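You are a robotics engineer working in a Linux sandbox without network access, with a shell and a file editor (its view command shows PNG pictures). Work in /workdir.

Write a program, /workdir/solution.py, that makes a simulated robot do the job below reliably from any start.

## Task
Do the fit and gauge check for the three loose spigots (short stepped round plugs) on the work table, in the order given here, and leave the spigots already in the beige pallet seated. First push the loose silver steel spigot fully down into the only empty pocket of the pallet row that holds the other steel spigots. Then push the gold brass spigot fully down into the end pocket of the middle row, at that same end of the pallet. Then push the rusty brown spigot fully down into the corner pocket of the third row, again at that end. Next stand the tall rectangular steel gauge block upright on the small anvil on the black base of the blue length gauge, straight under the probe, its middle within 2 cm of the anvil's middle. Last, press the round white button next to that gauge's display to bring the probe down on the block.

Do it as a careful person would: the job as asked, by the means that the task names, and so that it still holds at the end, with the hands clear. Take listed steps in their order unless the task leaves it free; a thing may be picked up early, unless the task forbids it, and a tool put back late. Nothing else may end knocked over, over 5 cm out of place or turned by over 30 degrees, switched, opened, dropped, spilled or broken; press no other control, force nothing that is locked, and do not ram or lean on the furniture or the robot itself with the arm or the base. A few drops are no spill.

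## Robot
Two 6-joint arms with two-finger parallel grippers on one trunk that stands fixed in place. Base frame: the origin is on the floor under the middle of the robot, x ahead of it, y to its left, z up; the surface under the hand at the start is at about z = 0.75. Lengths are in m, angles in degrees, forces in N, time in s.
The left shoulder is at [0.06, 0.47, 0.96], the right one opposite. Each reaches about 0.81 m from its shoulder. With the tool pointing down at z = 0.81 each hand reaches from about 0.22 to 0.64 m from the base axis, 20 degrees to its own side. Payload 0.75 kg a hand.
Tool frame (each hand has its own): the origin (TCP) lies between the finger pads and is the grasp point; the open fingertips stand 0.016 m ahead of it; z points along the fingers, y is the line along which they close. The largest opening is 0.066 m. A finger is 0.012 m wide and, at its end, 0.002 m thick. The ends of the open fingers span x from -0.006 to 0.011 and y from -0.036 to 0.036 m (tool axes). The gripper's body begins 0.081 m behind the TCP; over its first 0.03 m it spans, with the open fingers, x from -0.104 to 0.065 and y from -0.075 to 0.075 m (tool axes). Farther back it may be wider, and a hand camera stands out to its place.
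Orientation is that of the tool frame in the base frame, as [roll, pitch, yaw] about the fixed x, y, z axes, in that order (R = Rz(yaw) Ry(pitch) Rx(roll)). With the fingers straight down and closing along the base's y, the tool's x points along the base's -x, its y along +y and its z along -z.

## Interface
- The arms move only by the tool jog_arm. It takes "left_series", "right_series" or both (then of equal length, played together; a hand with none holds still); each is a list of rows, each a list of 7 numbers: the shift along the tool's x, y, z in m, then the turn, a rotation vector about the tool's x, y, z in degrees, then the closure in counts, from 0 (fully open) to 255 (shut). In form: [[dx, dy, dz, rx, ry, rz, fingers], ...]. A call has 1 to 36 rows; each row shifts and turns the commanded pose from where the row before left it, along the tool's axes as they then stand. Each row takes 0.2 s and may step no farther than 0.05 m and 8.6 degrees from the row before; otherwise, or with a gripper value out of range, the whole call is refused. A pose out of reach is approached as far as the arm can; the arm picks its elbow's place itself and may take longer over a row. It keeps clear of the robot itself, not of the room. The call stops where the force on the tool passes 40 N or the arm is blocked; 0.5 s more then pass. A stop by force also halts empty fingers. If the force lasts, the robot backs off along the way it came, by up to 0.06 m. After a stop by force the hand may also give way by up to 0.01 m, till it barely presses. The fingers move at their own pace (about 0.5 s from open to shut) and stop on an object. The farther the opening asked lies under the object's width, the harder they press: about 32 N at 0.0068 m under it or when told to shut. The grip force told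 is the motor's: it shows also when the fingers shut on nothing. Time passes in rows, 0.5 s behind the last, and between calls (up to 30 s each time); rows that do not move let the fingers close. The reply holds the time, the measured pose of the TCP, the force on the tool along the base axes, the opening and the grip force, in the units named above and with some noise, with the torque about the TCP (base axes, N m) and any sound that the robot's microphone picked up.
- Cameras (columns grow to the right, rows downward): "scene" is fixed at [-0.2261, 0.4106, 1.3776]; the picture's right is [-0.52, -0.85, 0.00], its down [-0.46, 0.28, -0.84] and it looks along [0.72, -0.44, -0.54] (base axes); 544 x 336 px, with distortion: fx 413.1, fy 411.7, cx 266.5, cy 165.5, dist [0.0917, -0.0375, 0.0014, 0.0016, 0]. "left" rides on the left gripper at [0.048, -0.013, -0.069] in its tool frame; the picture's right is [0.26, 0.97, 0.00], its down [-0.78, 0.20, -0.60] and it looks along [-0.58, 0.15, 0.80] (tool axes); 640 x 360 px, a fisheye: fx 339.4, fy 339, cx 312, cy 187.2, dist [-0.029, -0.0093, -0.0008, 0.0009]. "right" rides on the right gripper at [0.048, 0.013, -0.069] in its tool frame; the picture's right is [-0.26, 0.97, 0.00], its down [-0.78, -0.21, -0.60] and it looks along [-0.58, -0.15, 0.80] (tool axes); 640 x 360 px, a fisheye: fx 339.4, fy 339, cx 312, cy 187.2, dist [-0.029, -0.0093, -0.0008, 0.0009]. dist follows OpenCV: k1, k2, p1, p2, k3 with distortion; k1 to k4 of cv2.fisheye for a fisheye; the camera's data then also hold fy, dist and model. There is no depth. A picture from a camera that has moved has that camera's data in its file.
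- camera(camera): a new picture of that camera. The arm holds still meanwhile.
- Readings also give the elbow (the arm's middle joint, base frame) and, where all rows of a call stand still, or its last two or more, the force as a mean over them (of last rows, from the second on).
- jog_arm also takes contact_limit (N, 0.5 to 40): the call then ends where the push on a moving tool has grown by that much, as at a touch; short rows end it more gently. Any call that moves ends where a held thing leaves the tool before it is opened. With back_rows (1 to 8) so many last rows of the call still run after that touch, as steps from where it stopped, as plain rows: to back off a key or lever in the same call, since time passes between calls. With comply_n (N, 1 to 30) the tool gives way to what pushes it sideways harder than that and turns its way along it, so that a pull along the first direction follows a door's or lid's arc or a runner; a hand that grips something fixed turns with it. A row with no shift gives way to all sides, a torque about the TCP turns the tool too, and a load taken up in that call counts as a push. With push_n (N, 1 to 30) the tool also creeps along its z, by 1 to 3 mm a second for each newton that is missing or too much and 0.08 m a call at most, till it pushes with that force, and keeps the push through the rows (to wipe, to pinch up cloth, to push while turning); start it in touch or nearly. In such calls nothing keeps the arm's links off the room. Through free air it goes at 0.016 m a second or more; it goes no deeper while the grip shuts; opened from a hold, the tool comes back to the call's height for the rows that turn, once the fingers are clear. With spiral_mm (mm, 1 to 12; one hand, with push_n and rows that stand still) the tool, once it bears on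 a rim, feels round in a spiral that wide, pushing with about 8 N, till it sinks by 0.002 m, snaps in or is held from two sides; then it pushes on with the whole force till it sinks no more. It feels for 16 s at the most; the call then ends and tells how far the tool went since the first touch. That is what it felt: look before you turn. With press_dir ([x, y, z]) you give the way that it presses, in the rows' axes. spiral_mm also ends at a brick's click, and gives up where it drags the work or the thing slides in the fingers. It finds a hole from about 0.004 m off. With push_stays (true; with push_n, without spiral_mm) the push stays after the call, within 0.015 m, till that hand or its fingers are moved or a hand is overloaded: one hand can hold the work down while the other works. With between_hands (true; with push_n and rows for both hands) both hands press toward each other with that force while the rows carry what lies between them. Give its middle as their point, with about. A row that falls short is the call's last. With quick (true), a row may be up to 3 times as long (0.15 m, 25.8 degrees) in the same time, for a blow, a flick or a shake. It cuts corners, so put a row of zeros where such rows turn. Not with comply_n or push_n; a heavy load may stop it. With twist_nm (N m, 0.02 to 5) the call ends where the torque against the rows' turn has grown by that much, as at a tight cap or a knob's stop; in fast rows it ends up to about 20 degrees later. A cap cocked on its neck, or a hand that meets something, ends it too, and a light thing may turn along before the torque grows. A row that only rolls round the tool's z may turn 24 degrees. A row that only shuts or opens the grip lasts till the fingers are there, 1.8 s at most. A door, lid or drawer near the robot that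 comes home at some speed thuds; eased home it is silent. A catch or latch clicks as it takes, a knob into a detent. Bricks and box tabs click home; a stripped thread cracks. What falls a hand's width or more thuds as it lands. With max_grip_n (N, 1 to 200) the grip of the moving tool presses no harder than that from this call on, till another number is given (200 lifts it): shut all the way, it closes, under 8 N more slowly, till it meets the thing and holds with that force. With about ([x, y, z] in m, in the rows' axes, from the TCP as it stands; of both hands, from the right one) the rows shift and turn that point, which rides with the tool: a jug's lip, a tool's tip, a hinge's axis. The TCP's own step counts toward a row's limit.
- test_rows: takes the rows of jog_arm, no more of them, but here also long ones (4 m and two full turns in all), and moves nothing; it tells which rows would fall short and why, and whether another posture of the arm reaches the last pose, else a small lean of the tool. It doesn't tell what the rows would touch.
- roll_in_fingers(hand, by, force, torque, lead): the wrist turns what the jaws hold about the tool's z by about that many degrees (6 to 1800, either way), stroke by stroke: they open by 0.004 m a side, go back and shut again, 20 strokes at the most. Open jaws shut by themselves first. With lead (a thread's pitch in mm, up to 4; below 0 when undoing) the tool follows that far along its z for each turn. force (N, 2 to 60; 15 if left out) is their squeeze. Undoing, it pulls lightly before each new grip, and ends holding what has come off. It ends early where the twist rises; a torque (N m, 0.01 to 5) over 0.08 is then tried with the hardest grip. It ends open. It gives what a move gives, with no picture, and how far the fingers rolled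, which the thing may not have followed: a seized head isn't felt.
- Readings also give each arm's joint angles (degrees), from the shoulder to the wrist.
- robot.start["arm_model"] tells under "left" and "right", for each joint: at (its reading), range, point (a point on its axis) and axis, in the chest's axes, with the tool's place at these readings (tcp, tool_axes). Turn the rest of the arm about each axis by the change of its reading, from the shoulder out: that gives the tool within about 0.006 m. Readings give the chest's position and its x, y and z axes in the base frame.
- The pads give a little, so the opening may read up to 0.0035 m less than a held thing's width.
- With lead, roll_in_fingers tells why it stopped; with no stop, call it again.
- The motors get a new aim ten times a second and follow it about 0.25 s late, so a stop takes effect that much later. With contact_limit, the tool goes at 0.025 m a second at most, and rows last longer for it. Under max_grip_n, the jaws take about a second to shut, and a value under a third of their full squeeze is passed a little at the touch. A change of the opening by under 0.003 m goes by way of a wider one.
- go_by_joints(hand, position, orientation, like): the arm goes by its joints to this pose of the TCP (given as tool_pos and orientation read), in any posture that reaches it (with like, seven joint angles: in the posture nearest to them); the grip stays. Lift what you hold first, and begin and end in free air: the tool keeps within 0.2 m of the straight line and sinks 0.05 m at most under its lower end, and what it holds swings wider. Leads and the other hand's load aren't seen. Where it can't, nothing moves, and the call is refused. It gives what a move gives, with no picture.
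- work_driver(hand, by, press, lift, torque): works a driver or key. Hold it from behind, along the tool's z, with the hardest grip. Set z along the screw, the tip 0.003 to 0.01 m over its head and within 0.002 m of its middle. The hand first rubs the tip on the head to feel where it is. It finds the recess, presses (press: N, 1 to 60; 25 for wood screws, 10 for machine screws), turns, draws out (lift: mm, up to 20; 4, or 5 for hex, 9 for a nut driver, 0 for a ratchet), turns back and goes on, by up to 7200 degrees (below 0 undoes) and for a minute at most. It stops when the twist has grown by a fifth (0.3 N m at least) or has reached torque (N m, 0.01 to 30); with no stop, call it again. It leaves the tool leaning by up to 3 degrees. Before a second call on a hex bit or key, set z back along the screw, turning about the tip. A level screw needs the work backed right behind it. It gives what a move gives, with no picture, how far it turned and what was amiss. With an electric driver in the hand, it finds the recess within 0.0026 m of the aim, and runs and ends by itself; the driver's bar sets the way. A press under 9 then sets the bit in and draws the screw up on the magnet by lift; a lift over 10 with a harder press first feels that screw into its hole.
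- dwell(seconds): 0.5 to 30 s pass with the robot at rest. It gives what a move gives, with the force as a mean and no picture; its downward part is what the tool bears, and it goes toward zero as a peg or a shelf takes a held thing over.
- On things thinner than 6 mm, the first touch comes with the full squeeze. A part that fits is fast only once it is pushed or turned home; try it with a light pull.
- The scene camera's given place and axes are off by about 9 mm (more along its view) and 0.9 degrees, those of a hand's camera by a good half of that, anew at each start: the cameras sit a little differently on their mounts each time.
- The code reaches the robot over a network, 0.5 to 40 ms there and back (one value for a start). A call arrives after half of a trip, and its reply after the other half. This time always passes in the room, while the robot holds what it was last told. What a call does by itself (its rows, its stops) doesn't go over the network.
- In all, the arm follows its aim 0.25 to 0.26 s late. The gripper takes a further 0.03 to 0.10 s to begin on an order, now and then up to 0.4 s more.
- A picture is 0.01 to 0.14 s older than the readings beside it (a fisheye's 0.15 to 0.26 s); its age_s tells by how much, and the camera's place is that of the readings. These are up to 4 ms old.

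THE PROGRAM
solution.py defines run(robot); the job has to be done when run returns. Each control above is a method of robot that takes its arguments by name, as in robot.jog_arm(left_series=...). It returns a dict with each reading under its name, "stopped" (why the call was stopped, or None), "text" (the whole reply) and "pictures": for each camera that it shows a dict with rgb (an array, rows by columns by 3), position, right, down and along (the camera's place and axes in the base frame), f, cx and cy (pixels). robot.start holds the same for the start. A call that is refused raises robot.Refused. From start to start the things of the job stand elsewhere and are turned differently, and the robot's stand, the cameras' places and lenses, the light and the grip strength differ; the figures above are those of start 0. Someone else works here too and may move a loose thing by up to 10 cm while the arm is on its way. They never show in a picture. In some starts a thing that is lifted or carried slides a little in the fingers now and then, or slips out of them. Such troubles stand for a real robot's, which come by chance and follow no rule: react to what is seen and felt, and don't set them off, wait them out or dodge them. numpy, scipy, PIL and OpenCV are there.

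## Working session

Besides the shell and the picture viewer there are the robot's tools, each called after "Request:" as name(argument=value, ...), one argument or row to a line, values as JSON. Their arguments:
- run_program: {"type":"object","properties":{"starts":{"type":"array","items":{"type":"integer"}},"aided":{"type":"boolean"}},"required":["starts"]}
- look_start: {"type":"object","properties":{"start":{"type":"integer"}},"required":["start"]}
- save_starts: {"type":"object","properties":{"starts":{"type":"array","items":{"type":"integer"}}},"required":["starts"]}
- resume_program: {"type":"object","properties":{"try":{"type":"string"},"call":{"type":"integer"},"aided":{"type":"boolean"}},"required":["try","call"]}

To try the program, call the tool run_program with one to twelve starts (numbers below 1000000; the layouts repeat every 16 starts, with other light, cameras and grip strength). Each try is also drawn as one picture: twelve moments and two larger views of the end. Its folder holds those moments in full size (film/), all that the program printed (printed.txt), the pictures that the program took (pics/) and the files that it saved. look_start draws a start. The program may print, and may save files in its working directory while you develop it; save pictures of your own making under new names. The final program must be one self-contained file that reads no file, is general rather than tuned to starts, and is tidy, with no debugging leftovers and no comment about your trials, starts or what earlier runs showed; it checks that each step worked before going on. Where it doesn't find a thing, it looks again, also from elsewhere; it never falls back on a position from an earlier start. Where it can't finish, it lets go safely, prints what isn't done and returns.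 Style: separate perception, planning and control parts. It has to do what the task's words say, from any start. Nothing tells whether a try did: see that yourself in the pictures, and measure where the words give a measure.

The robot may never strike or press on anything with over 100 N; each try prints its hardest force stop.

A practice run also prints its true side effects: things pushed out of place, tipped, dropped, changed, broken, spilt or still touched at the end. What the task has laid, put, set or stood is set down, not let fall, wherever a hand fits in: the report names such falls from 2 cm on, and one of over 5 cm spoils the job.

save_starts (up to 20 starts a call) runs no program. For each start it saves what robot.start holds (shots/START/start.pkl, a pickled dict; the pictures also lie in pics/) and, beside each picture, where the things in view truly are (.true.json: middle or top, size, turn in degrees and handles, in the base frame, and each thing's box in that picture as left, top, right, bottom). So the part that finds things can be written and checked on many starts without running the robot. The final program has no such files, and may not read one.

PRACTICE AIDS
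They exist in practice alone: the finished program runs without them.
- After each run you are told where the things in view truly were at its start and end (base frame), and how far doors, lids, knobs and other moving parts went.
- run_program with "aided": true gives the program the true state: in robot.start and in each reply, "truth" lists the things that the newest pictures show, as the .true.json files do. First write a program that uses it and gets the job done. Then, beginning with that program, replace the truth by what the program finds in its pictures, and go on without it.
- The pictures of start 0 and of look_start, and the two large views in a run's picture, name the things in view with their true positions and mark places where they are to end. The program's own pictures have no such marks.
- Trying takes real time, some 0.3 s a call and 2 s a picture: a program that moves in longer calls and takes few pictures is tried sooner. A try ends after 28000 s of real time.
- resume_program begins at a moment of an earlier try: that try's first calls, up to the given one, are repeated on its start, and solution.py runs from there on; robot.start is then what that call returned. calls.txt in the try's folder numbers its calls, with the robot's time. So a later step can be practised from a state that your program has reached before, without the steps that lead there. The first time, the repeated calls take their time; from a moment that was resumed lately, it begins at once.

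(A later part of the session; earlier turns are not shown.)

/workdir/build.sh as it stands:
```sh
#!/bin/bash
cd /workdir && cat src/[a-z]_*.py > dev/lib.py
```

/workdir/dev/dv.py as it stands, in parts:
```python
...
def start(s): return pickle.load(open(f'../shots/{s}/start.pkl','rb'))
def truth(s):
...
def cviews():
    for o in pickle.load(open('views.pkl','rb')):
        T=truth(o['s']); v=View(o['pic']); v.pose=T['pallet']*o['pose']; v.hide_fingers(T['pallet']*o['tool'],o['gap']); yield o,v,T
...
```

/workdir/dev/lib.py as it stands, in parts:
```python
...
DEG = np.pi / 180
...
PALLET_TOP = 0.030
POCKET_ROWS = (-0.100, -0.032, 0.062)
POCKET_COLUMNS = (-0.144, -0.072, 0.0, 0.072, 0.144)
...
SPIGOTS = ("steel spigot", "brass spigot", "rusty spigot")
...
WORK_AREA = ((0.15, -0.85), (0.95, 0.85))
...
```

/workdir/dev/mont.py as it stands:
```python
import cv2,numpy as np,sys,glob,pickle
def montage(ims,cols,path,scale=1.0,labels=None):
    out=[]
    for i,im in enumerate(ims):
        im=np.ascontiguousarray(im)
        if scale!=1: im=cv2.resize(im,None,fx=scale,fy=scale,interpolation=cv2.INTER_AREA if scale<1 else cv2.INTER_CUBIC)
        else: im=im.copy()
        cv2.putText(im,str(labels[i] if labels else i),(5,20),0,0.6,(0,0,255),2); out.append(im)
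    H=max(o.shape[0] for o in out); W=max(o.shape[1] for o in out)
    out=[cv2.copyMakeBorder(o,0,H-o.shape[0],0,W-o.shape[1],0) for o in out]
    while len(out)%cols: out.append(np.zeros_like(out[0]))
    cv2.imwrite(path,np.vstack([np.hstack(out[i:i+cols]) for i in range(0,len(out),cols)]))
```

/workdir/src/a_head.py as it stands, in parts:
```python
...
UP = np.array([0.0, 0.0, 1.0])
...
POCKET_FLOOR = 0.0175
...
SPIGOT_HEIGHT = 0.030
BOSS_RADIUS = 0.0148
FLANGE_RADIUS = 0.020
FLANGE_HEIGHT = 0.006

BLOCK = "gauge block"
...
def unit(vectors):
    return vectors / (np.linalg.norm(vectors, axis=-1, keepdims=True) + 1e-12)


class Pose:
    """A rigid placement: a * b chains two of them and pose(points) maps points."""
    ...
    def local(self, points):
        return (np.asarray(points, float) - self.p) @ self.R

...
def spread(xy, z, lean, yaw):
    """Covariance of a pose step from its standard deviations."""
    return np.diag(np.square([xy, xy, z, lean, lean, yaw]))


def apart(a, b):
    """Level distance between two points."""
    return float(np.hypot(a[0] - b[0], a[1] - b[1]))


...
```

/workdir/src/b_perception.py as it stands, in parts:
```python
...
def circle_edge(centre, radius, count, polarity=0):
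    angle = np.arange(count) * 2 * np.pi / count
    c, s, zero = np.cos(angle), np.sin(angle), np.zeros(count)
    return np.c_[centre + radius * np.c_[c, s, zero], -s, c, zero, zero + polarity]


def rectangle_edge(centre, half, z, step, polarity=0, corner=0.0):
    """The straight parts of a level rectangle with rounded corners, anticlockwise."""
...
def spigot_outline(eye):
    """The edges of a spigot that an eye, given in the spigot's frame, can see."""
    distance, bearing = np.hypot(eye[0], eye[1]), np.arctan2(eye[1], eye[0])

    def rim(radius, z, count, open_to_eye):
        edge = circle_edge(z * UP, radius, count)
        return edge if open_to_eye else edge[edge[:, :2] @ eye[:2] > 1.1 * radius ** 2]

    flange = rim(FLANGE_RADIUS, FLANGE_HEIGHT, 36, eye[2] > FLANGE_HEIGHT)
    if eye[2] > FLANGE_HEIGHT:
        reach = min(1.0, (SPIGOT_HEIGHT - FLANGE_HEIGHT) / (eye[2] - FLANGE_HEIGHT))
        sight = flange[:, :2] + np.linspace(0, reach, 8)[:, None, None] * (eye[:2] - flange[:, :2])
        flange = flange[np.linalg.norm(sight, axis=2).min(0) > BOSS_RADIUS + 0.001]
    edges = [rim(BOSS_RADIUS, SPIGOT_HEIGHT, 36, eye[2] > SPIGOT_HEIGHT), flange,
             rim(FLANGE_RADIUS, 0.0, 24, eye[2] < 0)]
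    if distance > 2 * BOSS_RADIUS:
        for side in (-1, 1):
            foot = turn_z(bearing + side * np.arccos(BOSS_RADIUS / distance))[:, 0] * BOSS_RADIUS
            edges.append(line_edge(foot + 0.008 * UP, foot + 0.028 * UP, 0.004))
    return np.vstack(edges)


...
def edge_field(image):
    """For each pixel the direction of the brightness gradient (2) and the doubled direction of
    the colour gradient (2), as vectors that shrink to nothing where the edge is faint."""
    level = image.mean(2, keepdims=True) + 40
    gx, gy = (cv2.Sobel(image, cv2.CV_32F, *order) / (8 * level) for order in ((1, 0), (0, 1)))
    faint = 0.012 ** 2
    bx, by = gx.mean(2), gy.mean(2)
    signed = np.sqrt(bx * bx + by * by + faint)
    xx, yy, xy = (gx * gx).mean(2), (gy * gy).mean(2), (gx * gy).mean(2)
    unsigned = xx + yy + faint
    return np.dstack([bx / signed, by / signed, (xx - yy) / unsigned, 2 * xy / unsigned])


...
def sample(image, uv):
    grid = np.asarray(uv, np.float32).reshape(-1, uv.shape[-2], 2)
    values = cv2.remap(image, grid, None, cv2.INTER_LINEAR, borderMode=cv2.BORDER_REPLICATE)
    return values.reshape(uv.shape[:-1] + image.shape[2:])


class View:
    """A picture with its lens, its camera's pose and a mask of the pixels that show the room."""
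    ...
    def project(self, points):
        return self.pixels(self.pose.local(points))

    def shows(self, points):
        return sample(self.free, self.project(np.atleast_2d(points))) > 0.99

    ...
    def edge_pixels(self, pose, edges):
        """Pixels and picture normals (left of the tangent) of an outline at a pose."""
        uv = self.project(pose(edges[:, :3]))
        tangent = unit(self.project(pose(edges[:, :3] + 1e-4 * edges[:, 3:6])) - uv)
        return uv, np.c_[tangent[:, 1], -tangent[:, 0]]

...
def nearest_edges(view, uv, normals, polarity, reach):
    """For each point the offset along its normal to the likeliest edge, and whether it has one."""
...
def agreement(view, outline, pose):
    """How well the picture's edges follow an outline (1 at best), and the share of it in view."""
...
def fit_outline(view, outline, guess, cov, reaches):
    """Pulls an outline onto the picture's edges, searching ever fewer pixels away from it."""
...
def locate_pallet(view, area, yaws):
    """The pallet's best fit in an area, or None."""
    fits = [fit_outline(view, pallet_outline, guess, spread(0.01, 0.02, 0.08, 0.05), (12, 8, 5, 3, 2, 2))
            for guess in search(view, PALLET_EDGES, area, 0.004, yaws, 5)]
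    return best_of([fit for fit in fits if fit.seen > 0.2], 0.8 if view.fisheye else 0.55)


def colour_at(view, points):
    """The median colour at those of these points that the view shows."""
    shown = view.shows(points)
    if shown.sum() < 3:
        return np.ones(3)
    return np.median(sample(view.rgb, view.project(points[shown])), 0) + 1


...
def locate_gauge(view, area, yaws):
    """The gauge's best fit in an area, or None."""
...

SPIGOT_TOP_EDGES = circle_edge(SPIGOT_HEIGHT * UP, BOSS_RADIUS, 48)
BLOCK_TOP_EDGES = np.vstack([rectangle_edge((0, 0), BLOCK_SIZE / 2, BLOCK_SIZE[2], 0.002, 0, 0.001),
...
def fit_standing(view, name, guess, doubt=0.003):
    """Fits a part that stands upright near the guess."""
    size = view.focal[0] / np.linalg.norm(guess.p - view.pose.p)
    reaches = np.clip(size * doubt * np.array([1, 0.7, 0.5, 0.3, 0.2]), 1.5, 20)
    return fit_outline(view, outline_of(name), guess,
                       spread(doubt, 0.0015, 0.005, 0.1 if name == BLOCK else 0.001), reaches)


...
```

View /workdir/v/a.png

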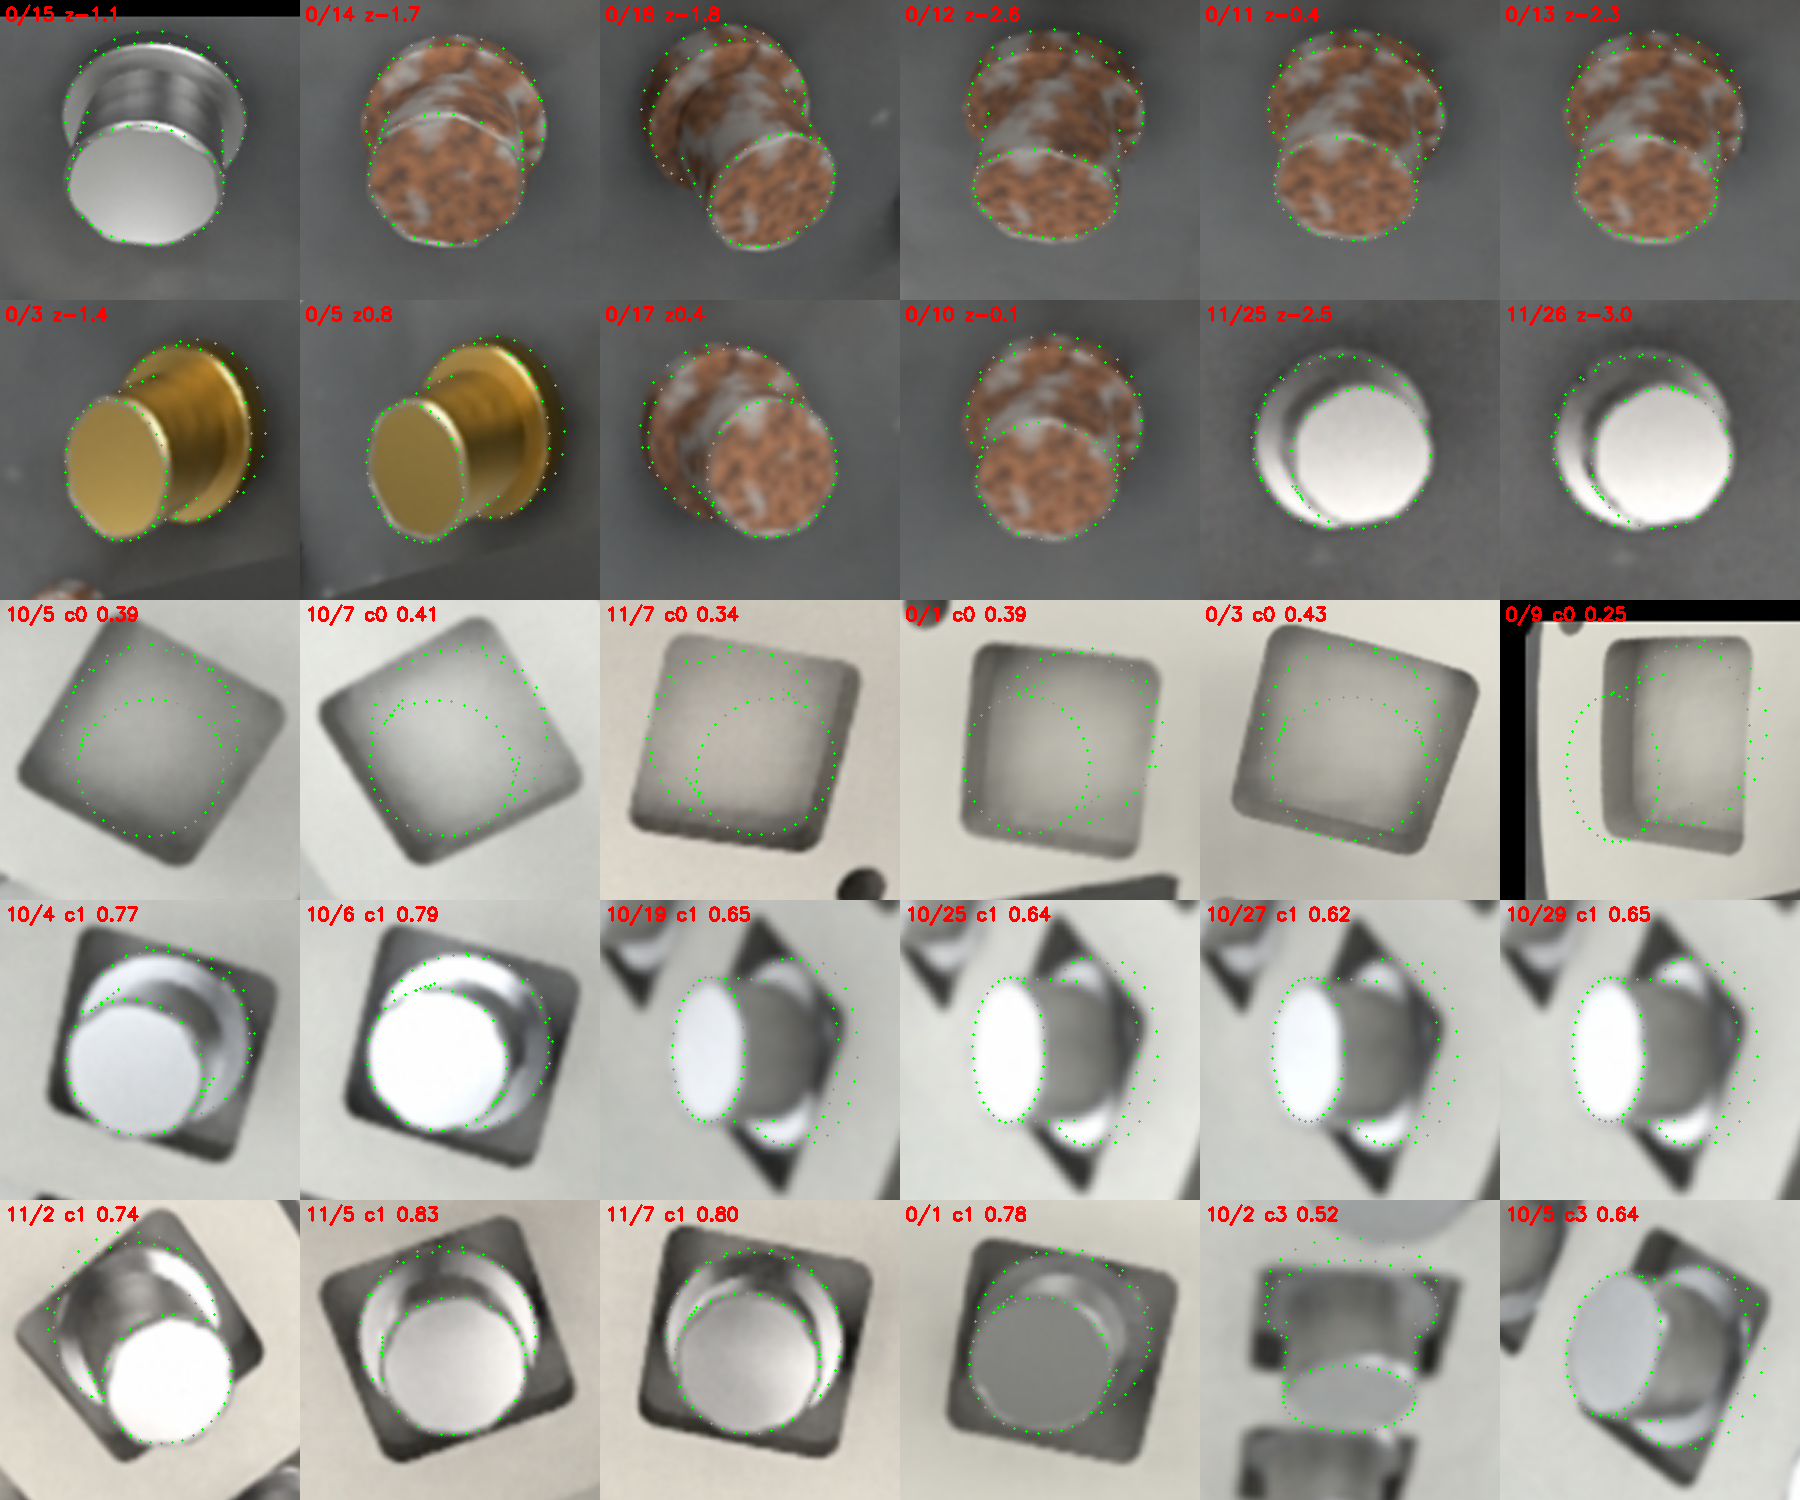

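```bash
cd /workdir/dev; cat > q.py <<'E'
from dv import *
from scipy.optimize import least_squares
V=list(cviews())
# pocket darkness
import collections; S=collections.defaultdict(list)
for o,v,T in V:
    if 'pallet' not in o['seen']: continue
    for r,c in itertools.product(range(3),range(5)):
        p=T['pallet']*Pose((POCKET_ROWS[r],POCKET_COLUMNS[c],PALLET_TOP))
        g=np.linspace(-.02,.02,9); inner=p(np.array([(x,y,0) for x in g for y in g])); ring=p(rectangle_edge((0,0),(.029,.029),0,.005)[:,:3])
        d=p.p-v.pose.p; ang=np.arccos(-d[2]/np.linalg.norm(d))/DEG
        if v.shows(inner).all() and ang<62:
            gi=sample(v.rgb,v.project(inner)).mean(1); top=colour_at(v,ring).mean()
            S[(r==0 and c>0)].append((np.percentile(gi,15)/top,(np.percentile(gi,90)-np.percentile(gi,10))/top,ang))
for k in S: a=np.array(S[k]); print(k,len(a),np.round(np.percentile(a,[0,2,10,50,90,98,100],axis=0).T,2))
for kind in SPIGOTS:
  obs=[]
  for o,v,T in V:
    if agreement(v,spigot_outline,T[kind])[1]>.9 and np.linalg.norm(T[kind].p-v.pose.p)<.3:
        f=fit_standing(v,kind,T[kind])
        if f.score<.6: continue
        E=spigot_outline(f.pose.local(v.pose.p)); uv,n=v.edge_pixels(f.pose,E); off,ok=nearest_edges(v,uv,n,E[:,6],2)
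        grp=np.where(E[:,5]>.5,3,np.where(E[:,2]>.02,0,np.where(E[:,2]>.003,1,2)))
        obs.append((o['s'],v,f.pose,E,n,(uv*n).sum(1)+off,ok,grp,T[kind]))
  def res(x):
    out=[]
    for s,v,pose,E,n,t,ok,grp,Tk in obs:
        P=E[:,:3].copy(); P[:,:2]+=unit(P[:,:2])*x[grp][:,None]; P[:,2]+=np.r_[x[4:6],0,0][grp]
        k=6+2*[0,10,11].index(s); c=Tk.p+[x[k],x[k+1],0]
        out.append(ok*((v.project(P@pose.R.T+c)*n).sum(1)-t))
    return np.r_[np.concatenate(out),x*100]
  r=least_squares(res,np.zeros(12),loss='cauchy',f_scale=.7,x_scale=1e-3); print(kind,len(obs),np.round(r.x*1e3,2),np.median(abs(r.fun)))
E
python3 q.py
```

```text
False 214 [[ 0.27  0.29  0.31  0.36  0.5   0.54  0.6 ]
 [ 0.33  0.37  0.41  0.54  0.58  0.6   0.61]
 [ 4.81 11.31 20.93 44.84 58.35 60.97 61.46]]
True 63 [[ 0.25  0.28  0.31  0.35  0.41  0.43  0.43]
 [ 0.3   0.36  0.39  0.56  0.96  1.03  1.06]
 [13.34 15.23 18.44 51.63 60.88 60.97 61.05]]
steel spigot 19 [-0.44 -0.14 -0.72  0.11 -0.02  0.83  1.23 -0.37 -0.24 -0.19 -0.5  -1.2 ] 0.42298473104958134
brass spigot 9 [-0.32 -0.28 -0.31 -0.1   0.39  0.87  1.2  -0.58  0.   -0.   -0.21 -0.36] 0.45324571299450866
rusty spigot 7 [-0.07  0.08 -0.12  0.02 -0.45  0.52  1.92 -0.73  0.    0.    0.    0.  ] 0.6220925072580457
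```

```bash
cd /workdir/dev; cat > q.py <<'E'
from dv import *
np.set_printoptions(precision=2,suppress=True,linewidth=200)
for o,v,T in cviews():
    if (o['s'],o['i']) in [(11,7),(10,5)]:
      for c in (0,1):
        p=T['pallet']*Pose((POCKET_ROWS[0],POCKET_COLUMNS[c],PALLET_TOP))
        g=np.linspace(-.028,.028,9); inner=p(np.array([(x,y,0) for x in g for y in g]))
        print(sample(v.rgb,v.project(inner)).mean(1).reshape(9,9).round())
E
python3 q.py
```

```text
[[188. 190. 193. 195. 196. 200. 203. 203. 206.]
 [179.  80.  58.  63.  65.  69.  62.  87. 203.]
 [165.  72.  86.  99. 111. 116. 108.  76. 202.]
 [162.  93. 110. 124. 143. 144. 134.  89. 198.]
 [152.  89. 122. 139. 153. 158. 139.  93. 193.]
 [155.  95. 121. 136. 152. 155. 136.  81. 191.]
 [158.  97. 116. 125. 135. 137. 124.  75. 188.]
 [167. 117.  98. 104. 117. 111. 113. 112. 188.]
 [169. 174. 172. 174. 173. 180. 181. 186. 188.]]
[[216. 218. 218. 215. 210. 211. 212. 216. 217.]
 [213.  88.  48.  51. 125. 158.  39.  75. 217.]
 [208. 104. 112. 251. 254. 254. 254.  53. 217.]
 [199.  96. 187. 254. 255. 254. 253.  71. 217.]
 [191.  56. 121. 255. 255. 255. 254.  60. 212.]
 [182.  47. 119. 145. 253. 255. 219.  61. 212.]
 [175.  61. 126. 176. 161. 254. 146.  59. 209.]
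 [183. 106.  83.  74. 103. 115.  98.  98. 205.]
 [185. 180. 182. 187. 192. 199. 200. 205. 205.]]
[[188. 191. 194. 194. 196. 195. 200. 202. 203.]
 [184.  53.  49.  57.  62.  60.  63.  71. 200.]
 [179.  64.  93. 122. 129. 135. 129. 111. 194.]
 [181.  71. 128. 154. 161. 160. 153. 128. 191.]
 [181.  74. 132. 158. 168. 169. 162. 140. 186.]
 [177.  79. 124. 158. 164. 163. 158. 127. 188.]
 [176.  78. 116. 142. 150. 152. 140. 120. 184.]
 [178. 110. 107. 131. 137. 137. 127. 130. 184.]
 [180. 179. 181. 182. 178. 180. 182. 184. 183.]]
[[208. 207. 200. 199. 192. 196. 195. 197. 195.]
 [201.  68.  50.  47.  82.  30.  37.  39. 197.]
 [196.  85.  88. 195. 164. 160. 108.  67. 197.]
 [189.  76. 217. 208. 173. 156. 162.  53. 197.]
 [178.  18. 175. 202. 172. 149. 144.  24. 192.]
 [175.  22. 216. 178. 154. 132. 169.  34. 191.]
 [171.  59. 119. 111.  52.  66. 119.  37. 194.]
 [176. 103.  87.  69.  83.  98.  86.  71. 201.]
 [183. 180. 186. 184. 186. 189. 194. 197. 203.]]
```

```bash
cd /workdir/src && python3 - <<'E'
s=open('a_head.py').read()
s=s.replace('''BOSS_RADIUS = 0.0148
FLANGE_RADIUS = 0.020
FLANGE_HEIGHT = 0.006''','''BOSS_RADIUS = 0.0148
TOP_RADIUS = 0.0144
FLANGE_RADIUS = 0.0197
FLANGE_HEIGHT = 0.0068''')
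open('a_head.py','w').write(s)
s=open('b_perception.py').read()
s=s.replace("rim(BOSS_RADIUS, SPIGOT_HEIGHT","rim(TOP_RADIUS, SPIGOT_HEIGHT").replace("circle_edge(SPIGOT_HEIGHT * UP, BOSS_RADIUS, 48)","circle_edge(SPIGOT_HEIGHT * UP, TOP_RADIUS, 48)")
s=s.replace("faint = 0.012 ** 2","faint = 0.022 ** 2").replace("spread(doubt, 0.0015, 0.005,","spread(doubt, 0.0005, 0.003,")
open('b_perception.py','w').write(s)
E
../build.sh; cd ../dev; cat > q.py <<'E'
from dv import *
import collections; S=collections.defaultdict(list)
for o,v,T in cviews():
    if 'pallet' not in o['seen']: continue
    for r,c in itertools.product(range(3),range(5)):
        p=T['pallet']*Pose((POCKET_ROWS[r],POCKET_COLUMNS[c],POCKET_FLOOR)); d=p.p-v.pose.p; ang=np.arccos(-d[2]/np.linalg.norm(d))/DEG
        top=lambda e:SPIGOT_TOP_EDGES
        if agreement(v,top,p)[1]>.9 and ang<62:
            f=fit_outline(v,top,p,spread(.002,.0005,.003,.001),(5,3,2,2)); g=fit_standing(v,SPIGOTS[0],p,.002)
            S[(r==0 and c>0)].append((f.score,g.score,(f.pose.p[2]-p.p[2])*1e3))
for k in S: a=np.array(S[k]); print(k,len(a),'\n',np.round(np.percentile(a,[0,2,10,50,90,98,100],axis=0).T,2))
E
python3 q.py; sed -i 's/^def test.*/def test(tag,v,T,cell):\n    F=[]\n    for name,edges,yaws in ((SPIGOTS[0],SPIGOT_TOP_EDGES,[0.]),(BLOCK,BLOCK_TOP_EDGES,np.arange(0,180,6)*DEG)):\n        F+=[(name,fit_standing(v,name,g)) for g in [g for g in search(v,edges,((.15,-.6),(.65,.6)),cell,yaws,80) if keep(T,g.p)][:8]]/; /locate_parts/d; s/.\[%.2f %.2f\].%tuple(spigot_tint(v,f.pose))/spigot_kind(v,f.pose)[0]/' t2.py; python3 t2.py | grep 's '; cat > t1.py <<'E'
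from dv import *
for s in range(16):
    st=start(s); T=truth(s); v=View(st['pictures']['scene']); Y=np.arange(-100,101,4)*DEG
    f=locate_pallet(v,WORK_AREA,Y); g=locate_gauge(v,WORK_AREA,Y)
    d=lambda f,T:'none' if f is None else '%.2f %.2f err %4.0f'%(f.score,f.seen,apart(f.pose.p,T.p)*1e3)
    print(s,'P',d(f,T['pallet']),'| G',d(g,T['gauge']))
E
python3 t1.py
```

```text
True 64 
 [[ 0.37  0.39  0.51  0.68  0.88  0.89  0.91]
 [ 0.16  0.21  0.39  0.63  0.8   0.84  0.86]
 [-0.82 -0.53 -0.3   0.07  0.29  0.34  0.37]]
False 252 
 [[-0.22 -0.18 -0.08  0.09  0.34  0.47  0.53]
 [-0.11 -0.04  0.01  0.11  0.24  0.32  0.4 ]
 [-0.44 -0.39 -0.14  0.02  0.23  0.48  0.65]]
0s 0.79/1.0 e2 s | 0.83/1.0 e1 b | MISS(1.0) | 0.70/1.0 e3 y1 | FP 0.25 0.32
0l 0.26/0.6 e9 s | - | 0.68/1.0 e1 r | - | FP 0.19 0.49
1s 0.70/1.0 e0 s | 0.63/1.0 e1 b | 0.59/1.0 e2 r | 0.70/1.0 e0 y-1 | FP 0.34 0.38
1l 0.75/1.0 e0 s | - | - | 0.76/0.8 e1 y0 | FP 0.22 0.40
1r 0.73/1.0 e1 s | - | - | 0.66/1.0 e2 y2 | FP 0.29 0.25
2s 0.79/1.0 e0 s | 0.73/1.0 e0 b | 0.58/1.0 e0 r | 0.73/1.0 e0 y0 | FP 0.42 0.34
2l 0.64/1.0 e2 s | 0.69/0.5 e1 b | 0.67/0.6 e1 r | - | FP 0.38 0.49
2r 0.80/1.0 e0 s | - | - | 0.69/1.0 e0 y0 | FP 0.24 0.27
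3s 0.63/1.0 e1 s | 0.54/1.0 e2 b | 0.39/1.0 e2 r | 0.67/1.0 e1 y-0 | FP 0.33 0.30
3r 0.68/1.0 e0 s | - | 0.64/0.8 e0 r | 0.72/1.0 e0 y-0 | FP 0.19 0.25
4s 0.74/1.0 e1 s | 0.82/1.0 e1 b | 0.61/1.0 e1 r | 0.51/1.0 e2 y2 | FP 0.24 0.32
4l 0.77/1.0 e1 s | 0.84/0.5 e1 b | - | - | FP 0.26 0.42
4r 0.77/1.0 e1 s | - | - | - | FP 0.43 0.25
5s 0.55/1.0 e3 s | 0.65/1.0 e3 b | MISS(1.0) | 0.64/1.0 e3 y6 | FP 0.52 0.47
5r 0.69/1.0 e2 s | - | - | 0.55/1.0 e2 y0 | FP 0.21 0.25
6s 0.61/1.0 e0 s | 0.79/1.0 e1 b | 0.51/1.0 e2 r | 0.64/1.0 e2 y3 | FP 0.37 0.26
7s 0.81/1.0 e1 s | 0.85/1.0 e1 b | 0.52/1.0 e1 r | 0.70/1.0 e0 y0 | FP 0.46 0.34
8s 0.81/1.0 e0 s | 0.82/1.0 e0 b | 0.57/1.0 e1 r | 0.66/1.0 e1 y-1 | FP 0.32 0.33
8l 0.75/1.0 e0 s | - | - | 0.71/1.0 e0 y-1 | FP 0.31 0.65
8r 0.72/1.0 e0 s | - | - | 0.65/1.0 e1 y-1 | FP 0.30 0.47
9s 0.68/1.0 e1 s | 0.70/1.0 e0 b | 0.58/1.0 e2 r | 0.54/1.0 e1 y-3 | FP 0.41 0.39
9l 0.74/1.0 e1 s | - | - | 0.59/0.9 e1 y1 | FP 0.32 0.30
10s 0.83/1.0 e0 s | 0.79/1.0 e0 b | 0.50/1.0 e1 r | 0.68/1.0 e0 y-0 | FP 0.43 0.33
10l 0.77/1.0 e0 s | - | - | MISS(0.7) | FP 0.13 0.42
11s 0.79/1.0 e0 s | 0.70/1.0 e1 b | 0.48/1.0 e1 r | 0.78/1.0 e0 y-0 | FP 0.35 0.32
11l 0.72/1.0 e0 s | - | - | 0.65/1.0 e1 y-1 | FP 0.44 0.49
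12s 0.70/1.0 e1 s | 0.76/1.0 e1 b | 0.63/1.0 e1 r | 0.54/1.0 e1 y0 | FP 0.26 0.40
12r 0.73/1.0 e0 s | - | - | - | FP 0.26 0.29
13s 0.67/1.0 e0 s | 0.81/1.0 e1 b | 0.41/1.0 e1 r | 0.69/1.0 e1 y-0 | FP 0.50 0.29
14s 0.68/1.0 e1 s | 0.79/1.0 e1 b | 0.48/1.0 e1 r | 0.69/1.0 e1 y0 | FP 0.34 0.40
14r 0.66/1.0 e1 s | 0.89/0.6 e2 b | - | - | FP 0.37 0.28
15s 0.81/1.0 e0 s | 0.83/1.0 e0 b | 0.60/1.0 e1 r | 0.63/1.0 e0 y0 | FP 0.31 0.22
15r 0.65/1.0 e1 s | 0.75/1.0 e0 b | 0.63/1.0 e1 r | 0.74/1.0 e1 y1 | FP 0.37 0.48
0 P 0.83 0.73 err   18 | G 0.96 1.00 err   25
1 P 0.82 1.00 err   11 | G 0.97 1.00 err   12
2 P 0.89 1.00 err   21 | G 0.98 1.00 err   19
3 P 0.88 1.00 err   18 | G 0.96 1.00 err   19
4 P 0.87 0.46 err    7 | G 0.98 1.00 err    6
5 P 0.84 1.00 err   23 | G 0.96 1.00 err   29
6 P 0.87 0.47 err    8 | G 0.97 1.00 err   14
7 P 0.89 0.62 err   15 | G 0.98 1.00 err   16
8 P 0.89 0.99 err   11 | G 0.98 1.00 err   11
9 P 0.88 0.78 err   24 | G 0.96 1.00 err   25
10 P 0.65 1.00 err   23 | G 0.98 1.00 err   21
11 P 0.79 1.00 err    8 | G 0.97 1.00 err    7
12 P 0.97 1.00 err   15 | G 0.97 1.00 err   36
13 P 0.73 1.00 err   10 | G 0.89 1.00 err   10
14 P 0.82 0.88 err   12 | G 0.96 1.00 err   11
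15 P 0.90 0.88 err   18 | G 0.98 1.00 err   26
```

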